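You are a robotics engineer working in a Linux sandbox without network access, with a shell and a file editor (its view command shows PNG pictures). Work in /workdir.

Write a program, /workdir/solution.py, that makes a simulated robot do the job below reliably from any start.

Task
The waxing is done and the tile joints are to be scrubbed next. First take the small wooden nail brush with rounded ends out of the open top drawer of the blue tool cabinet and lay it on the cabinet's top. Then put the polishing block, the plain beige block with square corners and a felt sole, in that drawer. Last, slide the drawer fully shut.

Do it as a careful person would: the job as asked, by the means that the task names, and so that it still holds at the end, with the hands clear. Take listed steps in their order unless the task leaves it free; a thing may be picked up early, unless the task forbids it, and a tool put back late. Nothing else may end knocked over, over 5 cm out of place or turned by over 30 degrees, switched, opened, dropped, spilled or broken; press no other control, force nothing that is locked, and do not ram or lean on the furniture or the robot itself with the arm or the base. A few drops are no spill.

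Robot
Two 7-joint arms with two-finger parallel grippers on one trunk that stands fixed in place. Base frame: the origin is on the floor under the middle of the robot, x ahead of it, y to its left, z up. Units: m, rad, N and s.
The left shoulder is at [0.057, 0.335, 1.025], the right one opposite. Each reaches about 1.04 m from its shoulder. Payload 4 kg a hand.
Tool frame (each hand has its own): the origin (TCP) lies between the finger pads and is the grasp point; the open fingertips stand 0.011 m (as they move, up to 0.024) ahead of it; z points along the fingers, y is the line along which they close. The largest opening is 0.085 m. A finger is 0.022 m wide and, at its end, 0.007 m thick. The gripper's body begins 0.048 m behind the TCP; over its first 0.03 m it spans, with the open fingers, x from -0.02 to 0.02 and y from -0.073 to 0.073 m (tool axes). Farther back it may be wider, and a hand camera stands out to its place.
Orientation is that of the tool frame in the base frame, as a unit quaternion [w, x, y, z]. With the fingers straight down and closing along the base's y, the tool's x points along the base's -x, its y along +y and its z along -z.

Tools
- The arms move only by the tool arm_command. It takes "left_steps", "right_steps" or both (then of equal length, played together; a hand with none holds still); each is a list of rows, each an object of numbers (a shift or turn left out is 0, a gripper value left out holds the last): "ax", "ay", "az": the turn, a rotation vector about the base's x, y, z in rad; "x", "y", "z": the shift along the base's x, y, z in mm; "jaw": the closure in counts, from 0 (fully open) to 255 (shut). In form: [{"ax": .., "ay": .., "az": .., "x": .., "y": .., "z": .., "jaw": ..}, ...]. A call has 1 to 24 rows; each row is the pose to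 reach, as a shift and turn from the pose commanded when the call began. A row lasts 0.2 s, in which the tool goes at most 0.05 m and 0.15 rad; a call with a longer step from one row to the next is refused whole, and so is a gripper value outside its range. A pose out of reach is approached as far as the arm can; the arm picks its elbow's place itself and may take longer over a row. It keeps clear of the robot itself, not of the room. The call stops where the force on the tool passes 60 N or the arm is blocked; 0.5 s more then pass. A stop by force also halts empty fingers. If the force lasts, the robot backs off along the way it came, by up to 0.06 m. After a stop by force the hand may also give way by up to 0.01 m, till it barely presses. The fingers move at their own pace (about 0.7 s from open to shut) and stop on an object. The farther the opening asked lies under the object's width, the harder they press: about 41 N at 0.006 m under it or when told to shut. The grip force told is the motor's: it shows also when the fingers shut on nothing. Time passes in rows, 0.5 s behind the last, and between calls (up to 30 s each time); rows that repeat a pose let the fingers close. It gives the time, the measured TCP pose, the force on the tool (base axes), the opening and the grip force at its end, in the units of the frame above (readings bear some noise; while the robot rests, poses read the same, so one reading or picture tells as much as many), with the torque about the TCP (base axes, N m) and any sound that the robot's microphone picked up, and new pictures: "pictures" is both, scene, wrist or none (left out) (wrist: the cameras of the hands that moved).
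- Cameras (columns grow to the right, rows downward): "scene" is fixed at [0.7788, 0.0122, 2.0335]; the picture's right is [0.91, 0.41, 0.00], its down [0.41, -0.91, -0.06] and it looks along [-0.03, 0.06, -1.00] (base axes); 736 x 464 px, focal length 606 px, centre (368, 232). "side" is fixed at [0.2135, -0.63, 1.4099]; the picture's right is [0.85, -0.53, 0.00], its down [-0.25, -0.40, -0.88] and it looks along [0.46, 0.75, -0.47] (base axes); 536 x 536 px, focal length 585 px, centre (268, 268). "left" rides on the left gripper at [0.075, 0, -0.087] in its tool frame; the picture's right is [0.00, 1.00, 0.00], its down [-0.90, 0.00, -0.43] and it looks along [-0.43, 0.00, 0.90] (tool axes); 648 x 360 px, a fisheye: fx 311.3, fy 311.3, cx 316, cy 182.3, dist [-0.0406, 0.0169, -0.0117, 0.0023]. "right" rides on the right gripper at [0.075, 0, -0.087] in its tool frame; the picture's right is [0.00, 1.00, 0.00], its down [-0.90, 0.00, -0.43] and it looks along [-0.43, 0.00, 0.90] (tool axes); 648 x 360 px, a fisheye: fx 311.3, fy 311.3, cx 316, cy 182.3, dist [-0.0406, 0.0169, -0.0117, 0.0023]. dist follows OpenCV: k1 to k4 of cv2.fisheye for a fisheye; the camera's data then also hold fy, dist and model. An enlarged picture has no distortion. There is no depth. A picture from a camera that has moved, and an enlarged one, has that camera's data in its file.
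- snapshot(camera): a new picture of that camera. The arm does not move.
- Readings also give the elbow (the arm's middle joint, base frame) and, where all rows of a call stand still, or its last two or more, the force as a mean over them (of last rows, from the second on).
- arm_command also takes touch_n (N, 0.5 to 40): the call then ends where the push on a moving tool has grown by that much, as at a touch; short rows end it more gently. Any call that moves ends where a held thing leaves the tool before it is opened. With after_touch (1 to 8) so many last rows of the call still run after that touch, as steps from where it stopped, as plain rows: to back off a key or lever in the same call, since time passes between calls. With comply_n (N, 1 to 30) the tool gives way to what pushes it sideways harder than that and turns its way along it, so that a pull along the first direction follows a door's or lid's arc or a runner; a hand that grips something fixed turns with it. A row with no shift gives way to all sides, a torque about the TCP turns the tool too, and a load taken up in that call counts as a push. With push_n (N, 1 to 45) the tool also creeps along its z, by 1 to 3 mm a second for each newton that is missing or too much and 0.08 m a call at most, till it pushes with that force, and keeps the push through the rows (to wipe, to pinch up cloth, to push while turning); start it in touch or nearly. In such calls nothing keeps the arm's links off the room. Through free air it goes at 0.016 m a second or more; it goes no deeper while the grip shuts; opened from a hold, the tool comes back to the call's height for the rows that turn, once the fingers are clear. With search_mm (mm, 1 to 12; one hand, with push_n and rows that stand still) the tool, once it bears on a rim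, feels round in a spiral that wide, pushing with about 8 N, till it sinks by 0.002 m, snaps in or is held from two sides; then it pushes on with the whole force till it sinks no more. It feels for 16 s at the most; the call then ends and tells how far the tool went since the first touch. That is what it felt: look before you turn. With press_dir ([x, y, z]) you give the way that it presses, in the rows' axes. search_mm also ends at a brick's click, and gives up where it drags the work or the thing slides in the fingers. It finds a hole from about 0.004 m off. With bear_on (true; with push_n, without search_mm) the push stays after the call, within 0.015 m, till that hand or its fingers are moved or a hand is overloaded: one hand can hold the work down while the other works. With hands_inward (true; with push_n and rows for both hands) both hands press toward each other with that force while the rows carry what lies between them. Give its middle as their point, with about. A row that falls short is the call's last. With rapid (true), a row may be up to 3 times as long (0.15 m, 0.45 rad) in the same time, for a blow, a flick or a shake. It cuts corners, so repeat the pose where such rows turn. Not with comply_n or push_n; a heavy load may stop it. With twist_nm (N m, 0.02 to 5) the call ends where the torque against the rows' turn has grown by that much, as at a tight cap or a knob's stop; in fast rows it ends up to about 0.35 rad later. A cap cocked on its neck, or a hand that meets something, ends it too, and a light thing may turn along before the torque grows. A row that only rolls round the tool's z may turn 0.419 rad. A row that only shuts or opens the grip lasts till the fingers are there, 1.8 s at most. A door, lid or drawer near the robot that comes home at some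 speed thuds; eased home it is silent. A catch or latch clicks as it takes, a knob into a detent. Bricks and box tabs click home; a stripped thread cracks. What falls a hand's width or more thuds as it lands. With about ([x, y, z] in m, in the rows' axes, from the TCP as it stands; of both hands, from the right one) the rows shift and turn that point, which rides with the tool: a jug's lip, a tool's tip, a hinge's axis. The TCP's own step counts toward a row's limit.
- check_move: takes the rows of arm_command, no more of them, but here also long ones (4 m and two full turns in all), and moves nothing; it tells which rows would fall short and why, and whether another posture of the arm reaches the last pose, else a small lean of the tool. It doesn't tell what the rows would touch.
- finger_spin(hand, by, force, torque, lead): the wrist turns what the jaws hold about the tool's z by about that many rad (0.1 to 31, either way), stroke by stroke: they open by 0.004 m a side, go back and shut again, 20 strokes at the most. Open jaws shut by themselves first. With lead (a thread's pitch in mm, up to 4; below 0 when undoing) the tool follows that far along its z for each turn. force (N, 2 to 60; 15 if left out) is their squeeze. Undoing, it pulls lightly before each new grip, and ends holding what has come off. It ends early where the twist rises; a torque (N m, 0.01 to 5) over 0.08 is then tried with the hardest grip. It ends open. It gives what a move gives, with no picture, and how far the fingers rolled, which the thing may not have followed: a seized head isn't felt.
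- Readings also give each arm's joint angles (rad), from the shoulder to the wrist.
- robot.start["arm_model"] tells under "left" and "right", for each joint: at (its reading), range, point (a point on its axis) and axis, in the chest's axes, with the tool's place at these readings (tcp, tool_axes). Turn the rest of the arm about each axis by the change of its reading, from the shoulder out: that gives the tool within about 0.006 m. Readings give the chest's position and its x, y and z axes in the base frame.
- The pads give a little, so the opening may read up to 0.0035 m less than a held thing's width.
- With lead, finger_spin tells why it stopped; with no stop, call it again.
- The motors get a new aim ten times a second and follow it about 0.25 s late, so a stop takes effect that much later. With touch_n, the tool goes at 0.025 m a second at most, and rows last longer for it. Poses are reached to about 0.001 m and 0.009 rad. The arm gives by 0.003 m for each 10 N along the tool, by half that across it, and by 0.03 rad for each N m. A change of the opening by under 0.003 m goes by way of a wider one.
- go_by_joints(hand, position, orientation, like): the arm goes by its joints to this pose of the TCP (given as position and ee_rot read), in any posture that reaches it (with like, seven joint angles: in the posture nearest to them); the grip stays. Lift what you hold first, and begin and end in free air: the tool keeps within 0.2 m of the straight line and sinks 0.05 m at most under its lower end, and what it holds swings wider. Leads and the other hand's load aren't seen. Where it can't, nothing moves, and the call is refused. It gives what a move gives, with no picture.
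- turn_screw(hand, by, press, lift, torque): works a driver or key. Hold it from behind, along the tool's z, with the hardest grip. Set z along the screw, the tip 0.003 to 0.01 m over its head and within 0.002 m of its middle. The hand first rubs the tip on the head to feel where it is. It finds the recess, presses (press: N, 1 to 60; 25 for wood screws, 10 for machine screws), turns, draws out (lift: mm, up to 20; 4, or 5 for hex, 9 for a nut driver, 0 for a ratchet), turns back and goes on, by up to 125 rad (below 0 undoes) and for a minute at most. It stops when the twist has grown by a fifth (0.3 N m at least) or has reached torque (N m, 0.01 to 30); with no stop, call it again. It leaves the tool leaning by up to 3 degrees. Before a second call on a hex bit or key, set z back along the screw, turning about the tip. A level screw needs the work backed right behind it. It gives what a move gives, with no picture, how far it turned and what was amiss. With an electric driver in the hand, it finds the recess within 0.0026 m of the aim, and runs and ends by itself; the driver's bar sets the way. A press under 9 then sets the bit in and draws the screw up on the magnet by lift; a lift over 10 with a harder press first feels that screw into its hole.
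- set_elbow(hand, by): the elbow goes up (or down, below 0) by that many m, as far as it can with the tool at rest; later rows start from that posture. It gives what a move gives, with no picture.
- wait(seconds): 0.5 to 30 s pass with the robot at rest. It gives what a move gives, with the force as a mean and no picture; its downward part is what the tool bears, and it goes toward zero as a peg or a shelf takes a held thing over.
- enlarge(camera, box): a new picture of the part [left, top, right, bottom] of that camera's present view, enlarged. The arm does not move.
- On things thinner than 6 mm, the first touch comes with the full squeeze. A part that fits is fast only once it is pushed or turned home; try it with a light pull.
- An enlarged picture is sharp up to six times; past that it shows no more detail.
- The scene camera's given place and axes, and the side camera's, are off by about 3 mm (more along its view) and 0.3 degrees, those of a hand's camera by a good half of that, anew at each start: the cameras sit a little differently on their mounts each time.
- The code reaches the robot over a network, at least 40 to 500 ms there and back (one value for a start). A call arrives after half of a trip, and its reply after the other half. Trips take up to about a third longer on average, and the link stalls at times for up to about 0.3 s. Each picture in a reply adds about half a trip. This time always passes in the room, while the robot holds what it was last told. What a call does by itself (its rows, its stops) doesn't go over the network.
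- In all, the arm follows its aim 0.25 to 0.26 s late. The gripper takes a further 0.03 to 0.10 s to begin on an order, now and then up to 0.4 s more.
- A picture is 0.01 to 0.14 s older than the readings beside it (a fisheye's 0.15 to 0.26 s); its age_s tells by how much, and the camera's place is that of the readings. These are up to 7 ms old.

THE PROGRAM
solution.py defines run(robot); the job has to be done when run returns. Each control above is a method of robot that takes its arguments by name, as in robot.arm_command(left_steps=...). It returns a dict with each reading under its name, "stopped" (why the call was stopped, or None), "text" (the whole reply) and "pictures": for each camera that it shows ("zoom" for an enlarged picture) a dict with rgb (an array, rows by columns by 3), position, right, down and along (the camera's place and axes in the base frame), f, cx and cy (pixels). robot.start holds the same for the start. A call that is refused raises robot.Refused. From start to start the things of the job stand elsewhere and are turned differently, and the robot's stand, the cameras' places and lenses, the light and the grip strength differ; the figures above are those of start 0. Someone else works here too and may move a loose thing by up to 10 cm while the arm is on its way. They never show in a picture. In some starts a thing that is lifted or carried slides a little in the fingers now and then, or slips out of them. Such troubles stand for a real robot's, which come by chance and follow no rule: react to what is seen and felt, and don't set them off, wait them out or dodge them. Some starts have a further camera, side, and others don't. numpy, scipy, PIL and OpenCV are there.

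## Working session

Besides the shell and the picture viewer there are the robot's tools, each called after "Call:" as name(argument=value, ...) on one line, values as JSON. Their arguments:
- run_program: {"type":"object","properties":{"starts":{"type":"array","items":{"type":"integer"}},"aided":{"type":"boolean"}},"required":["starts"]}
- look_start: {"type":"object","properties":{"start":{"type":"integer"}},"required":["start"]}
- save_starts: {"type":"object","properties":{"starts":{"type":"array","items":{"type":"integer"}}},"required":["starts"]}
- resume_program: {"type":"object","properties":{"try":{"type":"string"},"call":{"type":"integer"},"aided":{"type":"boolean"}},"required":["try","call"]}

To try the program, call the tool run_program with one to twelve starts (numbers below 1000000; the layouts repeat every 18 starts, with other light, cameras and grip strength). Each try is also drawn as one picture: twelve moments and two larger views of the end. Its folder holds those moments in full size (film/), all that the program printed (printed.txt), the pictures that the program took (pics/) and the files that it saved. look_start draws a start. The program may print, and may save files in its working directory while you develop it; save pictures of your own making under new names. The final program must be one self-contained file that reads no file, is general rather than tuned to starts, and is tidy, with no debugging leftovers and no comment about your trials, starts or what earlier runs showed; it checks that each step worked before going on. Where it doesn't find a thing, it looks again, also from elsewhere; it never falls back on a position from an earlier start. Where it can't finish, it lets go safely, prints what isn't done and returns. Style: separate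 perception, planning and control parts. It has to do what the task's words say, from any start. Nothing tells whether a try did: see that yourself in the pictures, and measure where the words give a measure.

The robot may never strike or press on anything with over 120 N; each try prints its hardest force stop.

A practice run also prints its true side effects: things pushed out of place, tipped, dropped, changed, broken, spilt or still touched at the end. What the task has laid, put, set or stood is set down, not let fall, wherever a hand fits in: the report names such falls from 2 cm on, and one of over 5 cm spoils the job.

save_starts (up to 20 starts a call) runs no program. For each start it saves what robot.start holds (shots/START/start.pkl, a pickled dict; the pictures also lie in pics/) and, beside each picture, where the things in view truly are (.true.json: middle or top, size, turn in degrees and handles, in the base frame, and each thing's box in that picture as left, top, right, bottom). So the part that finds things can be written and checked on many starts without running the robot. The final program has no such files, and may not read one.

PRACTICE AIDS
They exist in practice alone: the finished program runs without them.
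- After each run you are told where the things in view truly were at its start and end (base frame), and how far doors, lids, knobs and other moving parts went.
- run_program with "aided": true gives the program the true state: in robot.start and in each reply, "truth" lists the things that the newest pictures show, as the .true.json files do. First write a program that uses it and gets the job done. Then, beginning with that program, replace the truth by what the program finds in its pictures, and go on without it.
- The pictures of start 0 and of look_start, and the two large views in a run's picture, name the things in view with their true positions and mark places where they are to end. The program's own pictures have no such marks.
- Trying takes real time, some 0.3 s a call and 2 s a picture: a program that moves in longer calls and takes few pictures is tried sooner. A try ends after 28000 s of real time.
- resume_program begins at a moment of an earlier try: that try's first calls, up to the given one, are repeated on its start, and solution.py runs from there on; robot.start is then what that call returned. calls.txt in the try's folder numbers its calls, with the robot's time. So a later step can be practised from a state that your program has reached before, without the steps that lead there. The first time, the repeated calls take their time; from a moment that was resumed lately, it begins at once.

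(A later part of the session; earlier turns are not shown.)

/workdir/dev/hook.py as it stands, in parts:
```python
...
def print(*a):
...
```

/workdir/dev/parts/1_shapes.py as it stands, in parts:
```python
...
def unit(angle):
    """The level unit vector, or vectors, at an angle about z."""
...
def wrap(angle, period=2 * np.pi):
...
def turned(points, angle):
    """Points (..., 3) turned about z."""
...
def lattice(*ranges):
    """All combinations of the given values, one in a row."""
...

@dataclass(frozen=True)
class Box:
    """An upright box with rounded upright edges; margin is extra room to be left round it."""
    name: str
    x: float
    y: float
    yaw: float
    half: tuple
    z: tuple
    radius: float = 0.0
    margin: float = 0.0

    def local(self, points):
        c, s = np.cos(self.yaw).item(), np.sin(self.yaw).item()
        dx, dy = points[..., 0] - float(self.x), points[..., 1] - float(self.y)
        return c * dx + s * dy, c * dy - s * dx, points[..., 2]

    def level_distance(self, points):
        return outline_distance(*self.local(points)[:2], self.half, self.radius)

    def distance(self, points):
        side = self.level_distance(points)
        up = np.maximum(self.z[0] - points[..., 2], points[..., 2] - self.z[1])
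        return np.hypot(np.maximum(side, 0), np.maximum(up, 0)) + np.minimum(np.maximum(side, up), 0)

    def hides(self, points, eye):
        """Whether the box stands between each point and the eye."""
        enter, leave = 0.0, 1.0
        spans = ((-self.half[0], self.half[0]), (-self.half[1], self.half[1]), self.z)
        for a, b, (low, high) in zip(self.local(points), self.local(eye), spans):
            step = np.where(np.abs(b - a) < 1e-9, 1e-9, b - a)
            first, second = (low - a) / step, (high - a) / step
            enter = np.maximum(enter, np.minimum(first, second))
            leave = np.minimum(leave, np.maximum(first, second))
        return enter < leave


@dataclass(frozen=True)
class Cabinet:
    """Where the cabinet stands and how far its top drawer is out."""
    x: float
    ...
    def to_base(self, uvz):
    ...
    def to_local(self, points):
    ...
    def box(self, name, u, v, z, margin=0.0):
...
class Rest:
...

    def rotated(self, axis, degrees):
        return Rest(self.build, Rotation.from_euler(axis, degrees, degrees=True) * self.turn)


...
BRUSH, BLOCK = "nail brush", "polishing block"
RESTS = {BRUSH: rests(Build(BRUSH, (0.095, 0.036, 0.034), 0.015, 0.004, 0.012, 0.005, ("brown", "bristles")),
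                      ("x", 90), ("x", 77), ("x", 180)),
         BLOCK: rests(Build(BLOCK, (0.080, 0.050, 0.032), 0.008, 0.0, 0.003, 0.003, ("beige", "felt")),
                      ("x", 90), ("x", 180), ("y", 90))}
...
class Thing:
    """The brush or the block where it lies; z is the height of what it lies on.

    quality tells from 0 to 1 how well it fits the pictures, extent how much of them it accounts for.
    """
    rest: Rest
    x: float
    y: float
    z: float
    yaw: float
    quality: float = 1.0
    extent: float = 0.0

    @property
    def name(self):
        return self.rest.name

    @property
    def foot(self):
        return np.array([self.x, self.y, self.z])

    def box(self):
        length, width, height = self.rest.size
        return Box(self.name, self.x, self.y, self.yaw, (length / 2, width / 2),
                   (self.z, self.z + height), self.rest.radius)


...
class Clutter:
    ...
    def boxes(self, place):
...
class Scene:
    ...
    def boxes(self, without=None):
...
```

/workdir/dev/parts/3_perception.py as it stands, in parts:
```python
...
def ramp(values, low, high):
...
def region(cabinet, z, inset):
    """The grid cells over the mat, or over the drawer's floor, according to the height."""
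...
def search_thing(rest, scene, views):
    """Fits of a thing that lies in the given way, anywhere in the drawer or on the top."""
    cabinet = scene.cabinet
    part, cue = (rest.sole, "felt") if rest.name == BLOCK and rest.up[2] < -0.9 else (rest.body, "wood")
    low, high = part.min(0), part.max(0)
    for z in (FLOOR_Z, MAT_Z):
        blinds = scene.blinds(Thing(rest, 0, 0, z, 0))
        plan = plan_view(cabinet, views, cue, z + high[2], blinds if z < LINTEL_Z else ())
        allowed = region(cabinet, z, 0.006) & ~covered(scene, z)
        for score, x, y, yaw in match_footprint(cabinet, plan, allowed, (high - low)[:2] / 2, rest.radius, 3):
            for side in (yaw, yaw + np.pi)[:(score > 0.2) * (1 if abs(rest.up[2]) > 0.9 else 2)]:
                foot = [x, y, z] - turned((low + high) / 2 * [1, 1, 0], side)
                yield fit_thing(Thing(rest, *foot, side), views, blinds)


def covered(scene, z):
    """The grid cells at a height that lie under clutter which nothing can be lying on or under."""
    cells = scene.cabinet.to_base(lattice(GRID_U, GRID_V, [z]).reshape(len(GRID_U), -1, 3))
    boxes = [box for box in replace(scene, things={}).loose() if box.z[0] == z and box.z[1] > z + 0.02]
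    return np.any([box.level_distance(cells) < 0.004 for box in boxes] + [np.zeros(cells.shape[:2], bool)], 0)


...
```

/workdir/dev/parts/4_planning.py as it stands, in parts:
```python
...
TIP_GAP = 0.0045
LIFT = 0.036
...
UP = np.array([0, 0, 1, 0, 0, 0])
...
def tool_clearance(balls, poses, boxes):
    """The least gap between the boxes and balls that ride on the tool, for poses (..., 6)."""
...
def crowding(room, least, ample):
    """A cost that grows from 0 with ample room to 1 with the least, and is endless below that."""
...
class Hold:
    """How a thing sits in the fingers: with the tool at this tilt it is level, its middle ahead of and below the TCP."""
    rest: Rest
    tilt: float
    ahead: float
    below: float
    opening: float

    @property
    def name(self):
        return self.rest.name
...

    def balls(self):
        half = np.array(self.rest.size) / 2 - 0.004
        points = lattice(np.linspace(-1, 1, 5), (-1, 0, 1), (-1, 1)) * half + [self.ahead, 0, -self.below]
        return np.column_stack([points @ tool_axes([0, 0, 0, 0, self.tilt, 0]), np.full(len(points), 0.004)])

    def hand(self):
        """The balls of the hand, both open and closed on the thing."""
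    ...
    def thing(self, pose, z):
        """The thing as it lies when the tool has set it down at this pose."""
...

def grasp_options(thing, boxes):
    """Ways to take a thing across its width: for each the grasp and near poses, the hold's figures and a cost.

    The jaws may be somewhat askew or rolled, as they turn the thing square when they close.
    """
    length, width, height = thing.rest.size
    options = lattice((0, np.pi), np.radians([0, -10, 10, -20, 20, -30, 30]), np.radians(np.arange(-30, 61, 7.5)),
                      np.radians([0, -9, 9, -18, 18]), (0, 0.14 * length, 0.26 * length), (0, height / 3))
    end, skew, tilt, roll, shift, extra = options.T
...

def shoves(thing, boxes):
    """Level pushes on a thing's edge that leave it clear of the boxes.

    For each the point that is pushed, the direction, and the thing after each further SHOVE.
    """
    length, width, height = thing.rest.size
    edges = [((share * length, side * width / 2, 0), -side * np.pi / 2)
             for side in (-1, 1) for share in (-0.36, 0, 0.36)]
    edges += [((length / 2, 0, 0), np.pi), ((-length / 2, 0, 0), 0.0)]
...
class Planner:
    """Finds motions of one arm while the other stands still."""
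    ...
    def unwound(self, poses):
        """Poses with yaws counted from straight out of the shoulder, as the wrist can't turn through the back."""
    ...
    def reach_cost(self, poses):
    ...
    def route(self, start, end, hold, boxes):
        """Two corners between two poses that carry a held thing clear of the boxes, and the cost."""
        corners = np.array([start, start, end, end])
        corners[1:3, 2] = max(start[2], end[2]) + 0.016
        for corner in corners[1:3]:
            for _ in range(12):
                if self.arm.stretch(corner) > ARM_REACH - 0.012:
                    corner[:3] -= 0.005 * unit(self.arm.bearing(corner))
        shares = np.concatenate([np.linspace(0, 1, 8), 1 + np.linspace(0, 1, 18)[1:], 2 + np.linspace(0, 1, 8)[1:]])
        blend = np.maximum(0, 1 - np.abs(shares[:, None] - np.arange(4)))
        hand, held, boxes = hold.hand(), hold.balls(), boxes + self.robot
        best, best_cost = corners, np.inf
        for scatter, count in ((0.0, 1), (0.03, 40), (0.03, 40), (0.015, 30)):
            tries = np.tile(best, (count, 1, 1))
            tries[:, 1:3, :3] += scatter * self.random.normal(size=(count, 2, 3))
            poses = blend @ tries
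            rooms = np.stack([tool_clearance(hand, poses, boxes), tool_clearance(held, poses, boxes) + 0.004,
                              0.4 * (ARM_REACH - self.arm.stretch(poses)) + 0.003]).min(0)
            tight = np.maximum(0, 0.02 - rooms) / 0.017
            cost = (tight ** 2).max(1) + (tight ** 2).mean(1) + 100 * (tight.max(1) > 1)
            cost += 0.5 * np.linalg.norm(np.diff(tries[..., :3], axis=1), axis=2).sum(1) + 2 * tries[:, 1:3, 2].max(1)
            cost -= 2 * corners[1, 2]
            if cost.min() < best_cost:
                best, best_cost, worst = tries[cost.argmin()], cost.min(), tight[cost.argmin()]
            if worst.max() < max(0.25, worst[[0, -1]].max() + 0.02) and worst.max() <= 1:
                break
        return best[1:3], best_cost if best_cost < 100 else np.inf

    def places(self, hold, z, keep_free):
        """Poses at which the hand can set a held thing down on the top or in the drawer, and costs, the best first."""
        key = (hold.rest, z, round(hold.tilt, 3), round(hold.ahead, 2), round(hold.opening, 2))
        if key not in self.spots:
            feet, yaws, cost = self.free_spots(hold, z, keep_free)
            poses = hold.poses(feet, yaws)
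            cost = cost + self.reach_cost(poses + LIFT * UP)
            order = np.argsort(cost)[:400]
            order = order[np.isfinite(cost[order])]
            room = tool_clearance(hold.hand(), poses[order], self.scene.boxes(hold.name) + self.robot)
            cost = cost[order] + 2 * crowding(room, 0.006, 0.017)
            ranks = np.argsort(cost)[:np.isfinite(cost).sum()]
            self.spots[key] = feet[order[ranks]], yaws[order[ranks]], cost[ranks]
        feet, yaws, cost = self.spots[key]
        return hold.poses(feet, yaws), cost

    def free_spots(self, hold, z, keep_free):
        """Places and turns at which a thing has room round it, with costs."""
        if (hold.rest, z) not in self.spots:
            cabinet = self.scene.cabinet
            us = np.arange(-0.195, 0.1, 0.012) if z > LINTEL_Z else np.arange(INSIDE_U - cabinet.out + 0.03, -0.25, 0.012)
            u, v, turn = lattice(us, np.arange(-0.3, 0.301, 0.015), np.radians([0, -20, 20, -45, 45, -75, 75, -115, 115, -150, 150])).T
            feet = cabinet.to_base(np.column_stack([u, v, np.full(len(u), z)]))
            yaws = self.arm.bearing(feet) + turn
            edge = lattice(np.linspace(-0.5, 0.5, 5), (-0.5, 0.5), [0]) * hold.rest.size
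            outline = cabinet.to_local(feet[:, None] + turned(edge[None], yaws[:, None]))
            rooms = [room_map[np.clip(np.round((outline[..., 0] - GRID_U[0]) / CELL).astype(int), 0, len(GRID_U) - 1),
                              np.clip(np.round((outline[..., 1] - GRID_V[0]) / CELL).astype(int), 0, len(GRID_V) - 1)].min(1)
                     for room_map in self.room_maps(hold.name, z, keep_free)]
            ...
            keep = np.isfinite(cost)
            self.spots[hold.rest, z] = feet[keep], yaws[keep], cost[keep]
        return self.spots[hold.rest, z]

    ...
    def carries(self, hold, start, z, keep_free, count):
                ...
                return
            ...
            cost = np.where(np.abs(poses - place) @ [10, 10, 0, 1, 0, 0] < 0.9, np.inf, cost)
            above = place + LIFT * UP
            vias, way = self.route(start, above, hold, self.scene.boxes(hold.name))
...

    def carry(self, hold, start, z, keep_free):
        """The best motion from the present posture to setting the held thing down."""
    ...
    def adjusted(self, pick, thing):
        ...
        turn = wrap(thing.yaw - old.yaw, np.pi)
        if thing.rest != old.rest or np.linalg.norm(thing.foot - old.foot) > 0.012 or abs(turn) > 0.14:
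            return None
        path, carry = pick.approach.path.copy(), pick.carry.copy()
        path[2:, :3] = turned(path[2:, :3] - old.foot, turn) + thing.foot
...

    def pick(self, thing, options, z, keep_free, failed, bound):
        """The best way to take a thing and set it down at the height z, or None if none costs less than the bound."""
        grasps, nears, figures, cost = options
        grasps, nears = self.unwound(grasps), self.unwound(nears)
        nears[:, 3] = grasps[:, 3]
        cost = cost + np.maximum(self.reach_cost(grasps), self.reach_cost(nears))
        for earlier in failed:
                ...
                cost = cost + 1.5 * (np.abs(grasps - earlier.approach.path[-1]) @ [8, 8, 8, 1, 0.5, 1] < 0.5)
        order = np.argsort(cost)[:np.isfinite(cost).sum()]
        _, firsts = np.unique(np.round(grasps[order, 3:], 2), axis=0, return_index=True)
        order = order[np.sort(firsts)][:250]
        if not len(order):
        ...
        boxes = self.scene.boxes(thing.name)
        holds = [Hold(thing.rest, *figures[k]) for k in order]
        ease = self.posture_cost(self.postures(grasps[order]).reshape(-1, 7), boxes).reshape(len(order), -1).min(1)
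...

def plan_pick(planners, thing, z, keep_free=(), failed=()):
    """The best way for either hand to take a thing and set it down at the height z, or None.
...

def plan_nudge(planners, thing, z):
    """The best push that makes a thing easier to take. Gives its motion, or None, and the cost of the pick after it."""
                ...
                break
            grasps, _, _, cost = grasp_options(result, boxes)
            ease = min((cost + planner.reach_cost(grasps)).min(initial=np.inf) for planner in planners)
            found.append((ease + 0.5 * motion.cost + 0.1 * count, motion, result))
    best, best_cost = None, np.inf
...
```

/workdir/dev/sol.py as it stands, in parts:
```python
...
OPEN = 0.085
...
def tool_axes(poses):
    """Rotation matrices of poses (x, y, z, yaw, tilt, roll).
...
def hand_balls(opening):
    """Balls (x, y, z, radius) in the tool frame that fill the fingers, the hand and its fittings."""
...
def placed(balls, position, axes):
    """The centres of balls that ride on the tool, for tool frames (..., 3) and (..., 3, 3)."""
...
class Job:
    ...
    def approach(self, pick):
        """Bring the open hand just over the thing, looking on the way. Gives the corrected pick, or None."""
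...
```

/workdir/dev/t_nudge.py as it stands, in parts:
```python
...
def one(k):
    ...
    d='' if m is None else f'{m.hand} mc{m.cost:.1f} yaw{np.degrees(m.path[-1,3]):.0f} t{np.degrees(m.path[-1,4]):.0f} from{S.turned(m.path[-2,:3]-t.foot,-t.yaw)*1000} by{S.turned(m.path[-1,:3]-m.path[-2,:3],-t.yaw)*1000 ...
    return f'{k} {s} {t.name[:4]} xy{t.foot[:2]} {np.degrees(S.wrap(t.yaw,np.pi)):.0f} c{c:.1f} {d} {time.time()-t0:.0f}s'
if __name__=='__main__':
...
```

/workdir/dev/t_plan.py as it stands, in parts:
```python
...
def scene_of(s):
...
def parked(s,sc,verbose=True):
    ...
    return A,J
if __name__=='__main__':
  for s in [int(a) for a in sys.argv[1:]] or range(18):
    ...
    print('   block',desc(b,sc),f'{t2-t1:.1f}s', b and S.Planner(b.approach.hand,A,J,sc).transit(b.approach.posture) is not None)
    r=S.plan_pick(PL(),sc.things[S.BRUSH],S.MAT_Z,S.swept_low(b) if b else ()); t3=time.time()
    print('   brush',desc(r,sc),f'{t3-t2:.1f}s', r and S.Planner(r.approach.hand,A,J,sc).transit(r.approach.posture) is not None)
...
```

```bash
cd /workdir; python - <<'E'
p='dev/parts/3_perception.py'; s=open(p).read()
s=s.replace('''        allowed = region(cabinet, z, 0.006) & ~covered(scene, z)
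''','''        allowed = region(cabinet, z, 0.006) & ~covered(scene, z, 0.0 if cue == "felt" else 0.02)
''').replace('''def covered(scene, z):
    """The grid cells at a height that lie under clutter which nothing can be lying on or under."""''','''def covered(scene, z, height):
    """The grid cells at the level z on which clutter of more than that height stands."""''').replace("box.z[1] > z + 0.02]\n    return np.any","box.z[1] > z + height]\n    return np.any")
open(p,'w').write(s)

p='dev/parts/1_shapes.py'; s=open(p).read()
s=s.replace('''    def rotated(self, axis''','''    @property
    def tips_needed(self):
        """How many quarter turns end over end bring it upright."""
        return 0 if self.upright else 1 if self.size[2] == self.build.size[0] else 2

    def rotated(self, axis''')
open(p,'w').write(s)

p='dev/parts/4_planning.py'; s=open(p).read()
s=s.replace('''    """How a thing sits in the fingers: with the tool at this tilt it is level, its middle ahead of and below the TCP."""
''','''    """How a thing sits in the fingers.

    With the tool at this tilt it has this rest, and its middle is so far ahead of the TCP and below it.
    """
''')
s=s.replace('''    def balls(self):
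        half = np.array(self.rest.size) / 2 - 0.004''','''    @property
    def lift(self):
        """The shift that takes the open fingers up from round the thing."""
        return max(LIFT, self.rest.size[2] / 2 - self.below + 0.031) * UP

    def balls(self):
        half = np.array(self.rest.size) / 2 - 0.004''')
s=s.replace("poses + LIFT * UP)","poses + hold.lift)").replace("above = place + LIFT * UP","above = place + hold.lift")
s=s.replace("key = (hold.rest, z, round(hold.tilt, 3), round(hold.ahead, 2), round(hold.opening, 2))","key = (hold.rest.size, z, *np.round([hold.tilt, hold.ahead, hold.below, hold.opening], 2))")
s=s.replace("if (hold.rest, z) not in self.spots:","if (hold.rest.size, z) not in self.spots:").replace("self.spots[hold.rest, z]","self.spots[hold.rest.size, z]")
s=s.replace('''            tries[:, 1:3, :3] += scatter * self.random.normal(size=(count, 2, 3))
''','''            tries[:, 1:3, :3] += scatter * self.random.normal(size=(count, 2, 3))
            tries[:, 1:3, 2] = np.maximum(tries[:, 1:3, 2], [start[2], end[2]])
''')
a=s.index('def grasp_options('); b=s.index('def shoves(')
s=s[:a]+'''@dataclass(frozen=True)
class Grasps:
    """Many ways to take a thing and set it down in one rest.

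    For each the tool's pose in the grasp and just over it, the hold's figures, and a cost.
    """
    rest: Rest
    poses: np.ndarray
    nears: np.ndarray
    figures: np.ndarray
    cost: np.ndarray


def lowest(opening, axes):
    """The height over the TCP of the hand's lowest point on each finger's side, for tool axes (n, 3, 3)."""
    balls = hand_balls(opening)
    heights = placed(balls, np.zeros(3), axes)[..., 2] - balls[:, 3]
    return np.stack([heights[:, side * balls[:, 1] >= 0].min(1) for side in (-1, 1)])


def grasps_across(thing, boxes):
    """Ways to take a thing across its width, with the tool headed about along it.

    The jaws may be somewhat askew or rolled, as they turn the thing square when they close.
    """
    length, width, height = thing.rest.size
    skew, tilt, roll, shift, extra = lattice(
        np.radians([0, -10, 10, -20, 20, -30, 30]), np.radians(np.arange(-52.5, 61, 7.5)),
        np.radians([0, -9, 9, -18, 18]), np.array([0, 0.14, 0.26]) * length, (0, height / 3)).T
    axis, turns = unit(thing.yaw), np.column_stack([thing.yaw + skew, tilt, roll])
    axes = tool_axes(np.column_stack([np.zeros((len(tilt), 3)), turns]))
    tips, found = lowest(width, axes), []
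    for opening in np.minimum(OPEN, width + np.array([0.016, 0.025, 0.035])):
        rise = TIP_GAP + extra - np.minimum(tips, lowest(opening, axes)).min(0)
        overlap = height - rise - tips.max(0)
        ahead, below = 0.008 * np.sin(tilt) + np.where(tilt < 0, -shift, shift), (rise - height / 2) / np.cos(roll)
        beside = (below * np.sin(roll))[:, None] * unit(turns[:, 0] + np.pi / 2)
        grasp = np.column_stack([thing.foot - ahead[:, None] * axis - beside + rise[:, None] * UP[:3], turns])
        cost = (0.5 * (skew / 0.52) ** 2 + 1.2 * (roll / 0.31) ** 2 + 0.6 * (shift / 0.024) ** 2
                + 0.4 * ramp(np.abs(tilt), 0.4, 1.05) ** 2 + 0.1 * (tilt < 0) + crowding(overlap, 0.008, 0.026)
                + crowding(tool_clearance(hand_balls(opening), grasp, [thing.box()]), 0.004, 0.012))
        keep = np.flatnonzero(np.isfinite(cost))
        both = np.unique(np.vstack([hand_balls(opening), hand_balls(width)]), axis=0)
        room = tool_clearance(both, grasp[keep], boxes)
        keep, room = keep[room > 0.003], room[room > 0.003]
        for slant in (0, 1):
            lift = np.maximum(LIFT, height + 0.002 - extra[keep]) + 0.01 * np.abs(roll[keep])
            near = grasp[keep] + lift[:, None] * UP
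            near[:, :3] -= slant * np.clip(LIFT * np.tan(tilt[keep]), -0.02, 0.02)[:, None] * axis
            least = np.minimum(room, tool_clearance(both, np.stack([near, (near + grasp[keep]) / 2]), boxes).min(0))
            found.append((grasp[keep], near, np.column_stack([tilt, ahead, below, np.full(len(tilt), opening)])[keep],
                          cost[keep] + 2 * crowding(least, 0.003, 0.016)))
    return Grasps(thing.rest, *(np.concatenate(part) for part in zip(*found)))


def tipped(grasps, sign):
    """The same grasps for setting the thing down with the tool tilted a quarter turn up or down."""
    rest, (tilt, ahead, below, opening) = grasps.rest.rotated("y", -90 * sign), grasps.figures.T
    tilt, ahead, below = tilt + sign * np.pi / 2, sign * below, -sign * ahead
    axes = tool_axes(tilt[:, None] * [0, 0, 0, 0, 1, 0])
    gap = rest.size[2] / 2 + below + np.minimum(lowest(rest.size[1], axes), lowest(OPEN, axes)).min(0)
    cost = crowding(gap, 0.002, 0.005) + crowding(-np.abs(tilt), -1.06, -0.6) + 0.6 * (ahead / 0.024) ** 2
    return replace(grasps, rest=rest, figures=np.column_stack([tilt, ahead, below, opening]), cost=grasps.cost + cost)


def grasp_options(thing, boxes, righting):
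    """The grasps from each end of a thing; for righting it, those that tip it toward upright."""
    faced = [replace(thing, rest=thing.rest.rotated("z", -end), yaw=thing.yaw + np.radians(end))
             for end in (0, 90, 180, 270)]
    options = [grasps_across(each, boxes) for each in faced if each.rest.size[1] < OPEN - 0.02]
    if righting:
        options = [tipped(each, sign) for each in options for sign in (-1, 1) if len(each.cost)]
        options = [each for each in options if each.rest.tips_needed < thing.rest.tips_needed]
    return options


'''+s[b:]
s=s.replace('''        if thing.rest != old.rest or np.linalg.norm(thing.foot - old.foot) > 0.012 or abs(turn) > 0.14:
            return None
''','''        alike = turned(thing.rest.up, thing.yaw) @ turned(old.rest.up, old.yaw) > 0.9 or thing.name == BRUSH
        if (not alike or thing.rest.size != old.rest.size
                or np.linalg.norm(thing.foot - old.foot) > 0.012 or abs(turn) > 0.14):
            return None
''')
s=s.replace('''        grasps, nears, figures, cost = options
        grasps, nears = self.unwound(grasps), self.unwound(nears)
        nears[:, 3] = grasps[:, 3]
        cost = cost + np.maximum(''','''        grasps, nears = self.unwound(options.poses), self.unwound(options.nears)
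        nears[:, 3] = grasps[:, 3]
        cost = options.cost + np.maximum(''')
s=s.replace("order = np.argsort(cost)[:np.isfinite(cost).sum()]\n        _, firsts","order = np.argsort(cost)[:(cost + 0.5 < bound).sum()]\n        _, firsts").replace("order = order[np.sort(firsts)][:250]","order = order[np.sort(firsts)][:150]")
s=s.replace("holds = [Hold(thing.rest, *figures[k]) for k in order]","holds = [Hold(options.rest, *options.figures[k]) for k in order]")
a=s.index('def plan_pick('); b=s.index('def plan_nudge(')
s=s[:a]+'''def rough_costs(planners, thing, righting):
    """For each hand and set of grasps, the least that a pick can cost, the cheapest first."""
    found = [((options.cost + planner.reach_cost(options.poses)).min(initial=np.inf), planner, options)
             for options in grasp_options(thing, planners[0].scene.boxes(thing.name), righting)
             for planner in planners if len(options.cost)]
    return sorted((each for each in found if np.isfinite(each[0])), key=lambda each: each[0])


def plan_pick(planners, thing, z, righting=False, keep_free=(), failed=()):
    """The best way for either hand to take a thing and set it down at the height z, or None.

    Grasps like those of picks that have failed cost more.
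    """
    best = None
    for _, planner, options in rough_costs(planners, thing, righting):
        best = planner.pick(thing, options, z, keep_free, failed, best.cost if best else np.inf) or best
    return best


'''+s[b:]
s=s.replace('''            grasps, _, _, cost = grasp_options(result, boxes)
            ease = min((cost + planner.reach_cost(grasps)).min(initial=np.inf) for planner in planners)
''','''            ease = min((cost for cost, _, _ in rough_costs(planners, result, False)), default=np.inf)
''')
open(p,'w').write(s)
E
sed -i 's/S.MAT_Z,S.swept_low/S.MAT_Z,False,S.swept_low/' dev/t_plan.py
cat > dev/t_right.py <<'E'
from t_mc import *
def one(k):
    rng=np.random.default_rng(k); s=k%18; sc=scene_of(s); A,J=parked(s,sc,False); t0=time.time()
    rest=S.RESTS[S.BLOCK][rng.choice([1,2,2,3])]; b=sc.things.pop(S.BRUSH)
    if rng.random()<.7:
        for _ in range(99):
            t=S.Thing(rest,*sc.cabinet.to_base([rng.uniform(-.44,-.24),rng.uniform(-.25,.2),.852]),rng.uniform(0,7))
            pts=t.foot+S.turned(S.lattice((-.5,.5),(-.5,.5),[.5])*rest.size,t.yaw)
            if sc.cabinet.to_local(pts)[:,0].min()>-.46: break
    else: t=replace(sc.things[S.BLOCK],rest=rest,yaw=rng.uniform(0,7))
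    line=f'{k} r{S.RESTS[S.BLOCK].index(rest)} uv{sc.cabinet.to_local(t.foot)} {np.degrees(S.wrap(t.yaw-sc.cabinet.yaw)):.0f}:'
    for step in range(5):
        sc.things[S.BLOCK]=t; PL=[S.Planner(h,A,J,sc) for h in S.HANDS]
        p=S.plan_pick(PL,t,S.FLOOR_Z,True); how='tip'
        if p is None: p=S.plan_pick(PL,t,S.FLOOR_Z); how='plain'
        if p is None: line+=' NONE'; break
        line+=f' {how} {p.approach.hand[0]}{p.cost:.1f} t{np.degrees(p.approach.path[-1,4]):.0f}'
        t=p.hold.thing(p.carry[-1],S.FLOOR_Z)
        if t.rest.upright: line+=' OK'; break
    return line+f' {time.time()-t0:.0f}s'
if __name__=='__main__':
    for r in mp.Pool(2).imap(one,range(int(sys.argv[1]),int(sys.argv[2]))): print(r)
E
sh dev/build.sh dev; export OMP_NUM_THREADS=1; time python dev/t_right.py 0 24
```

```text
0 r3 uv[-0.43 -0.24  0.85] -34: plain r2.1 t-7 tip l1.7 t45 OK 5s
1 r2 uv[-0.02 -0.11  0.96] 58: tip r2.7 t53 tip r2.1 t45 OK 5s
2 r3 uv[-0.28 -0.21  0.85] -119: tip r1.9 t45 OK 1s
3 r3 uv[-0.28  0.01  0.85] 38: plain l0.2 t30 plain l0.1 t22 plain l0.1 t22 plain l0.1 t22 plain l0.1 t22 16s
4 r2 uv[-0.24 -0.21  0.85] -116: NONE 1s
5 r2 uv[ 0.01 -0.11  0.96] -153: tip r2.5 t53 tip r2.7 t45 OK 7s
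6 r2 uv[-0.37 -0.08  0.85] 36: tip l1.6 t38 tip l0.7 t53 OK 3s
7 r3 uv[-0.14 -0.17  0.96] -49: plain l0.6 t45 plain l0.1 t22 plain l0.1 t22 plain l0.1 t22 plain l0.1 t22 17s
8 r2 uv[-0.11 -0.14  0.96] 128: tip l1.1 t45 tip l1.0 t-53 OK 5s
9 r2 uv[-0.32  0.1   0.85] -73: tip l0.7 t45 tip l0.9 t45 OK 4s
10 r3 uv[-0.27 -0.18  0.85] -109: tip l2.4 t45 OK 2s
11 r1 uv[-0.32 -0.24  0.85] 59: tip l2.2 t45 plain l0.2 t0 tip l0.9 t45 OK 8s
12 r2 uv[-0.08 -0.17  0.96] 76: NONE 2s
13 r3 uv[-0.19 -0.06  0.96] -35: plain l0.2 t22 plain l0.1 t22 plain l0.1 t22 plain l0.1 t22 plain l0.1 t22 17s
14 r1 uv[-0.3   0.14  0.85] -103: tip l0.8 t53 tip l3.3 t45 OK 4s
15 r3 uv[-0.04 -0.16  0.96] 93: tip l2.4 t60 OK 9s
16 r2 uv[-0.42 -0.09  0.85] -111: tip l5.0 t-53 tip r4.7 t45 OK 3s
17 r2 uv[-0.33 -0.08  0.85] 176: tip r1.7 t38 plain r0.0 t0 plain r0.0 t0 plain r0.0 t0 plain r0.0 t0 16s
18 r3 uv[-0.07 -0.13  0.96] 113: tip l1.7 t53 OK 3s
19 r2 uv[-0.02 -0.11  0.96] 110: tip l2.6 t53 tip l1.7 t45 OK 5s
20 r3 uv[-0.42 -0.01  0.85] 164: plain l0.5 t0 tip r2.0 t53 OK 5s
21 r2 uv[-0.3  -0.21  0.85] -107: tip r3.1 t-38 plain l0.2 t22 tip r5.7 t-30 OK 7s
22 r3 uv[-0.42  0.04  0.85] -176: plain l0.4 t15 tip r2.0 t45 OK 5s
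23 r1 uv[-0.41 -0.2   0.85] -98: tip l3.2 t-53 tip l1.7 t45 OK 3s
real	1m17.796s
user	2m23.337s
sys	0m6.774s
```

```bash
cd /workdir; ls; wc -l dev/parts/*; cat dev/build.sh
```

```text
dev
pics
runs
shots
solution.py
start0
   306 dev/parts/1_shapes.py
   167 dev/parts/2_body.py
   480 dev/parts/3_perception.py
   627 dev/parts/4_planning.py
   105 dev/parts/5_control.py
   378 dev/parts/6_job.py
  2063 total
cd /workdir; cat dev/parts/[0-9]*.py > dev/sol.py
case "$1" in dev) ;; log) cat dev/sol.py dev/hook.py > solution.py;; *) cp dev/sol.py solution.py;; esac
```

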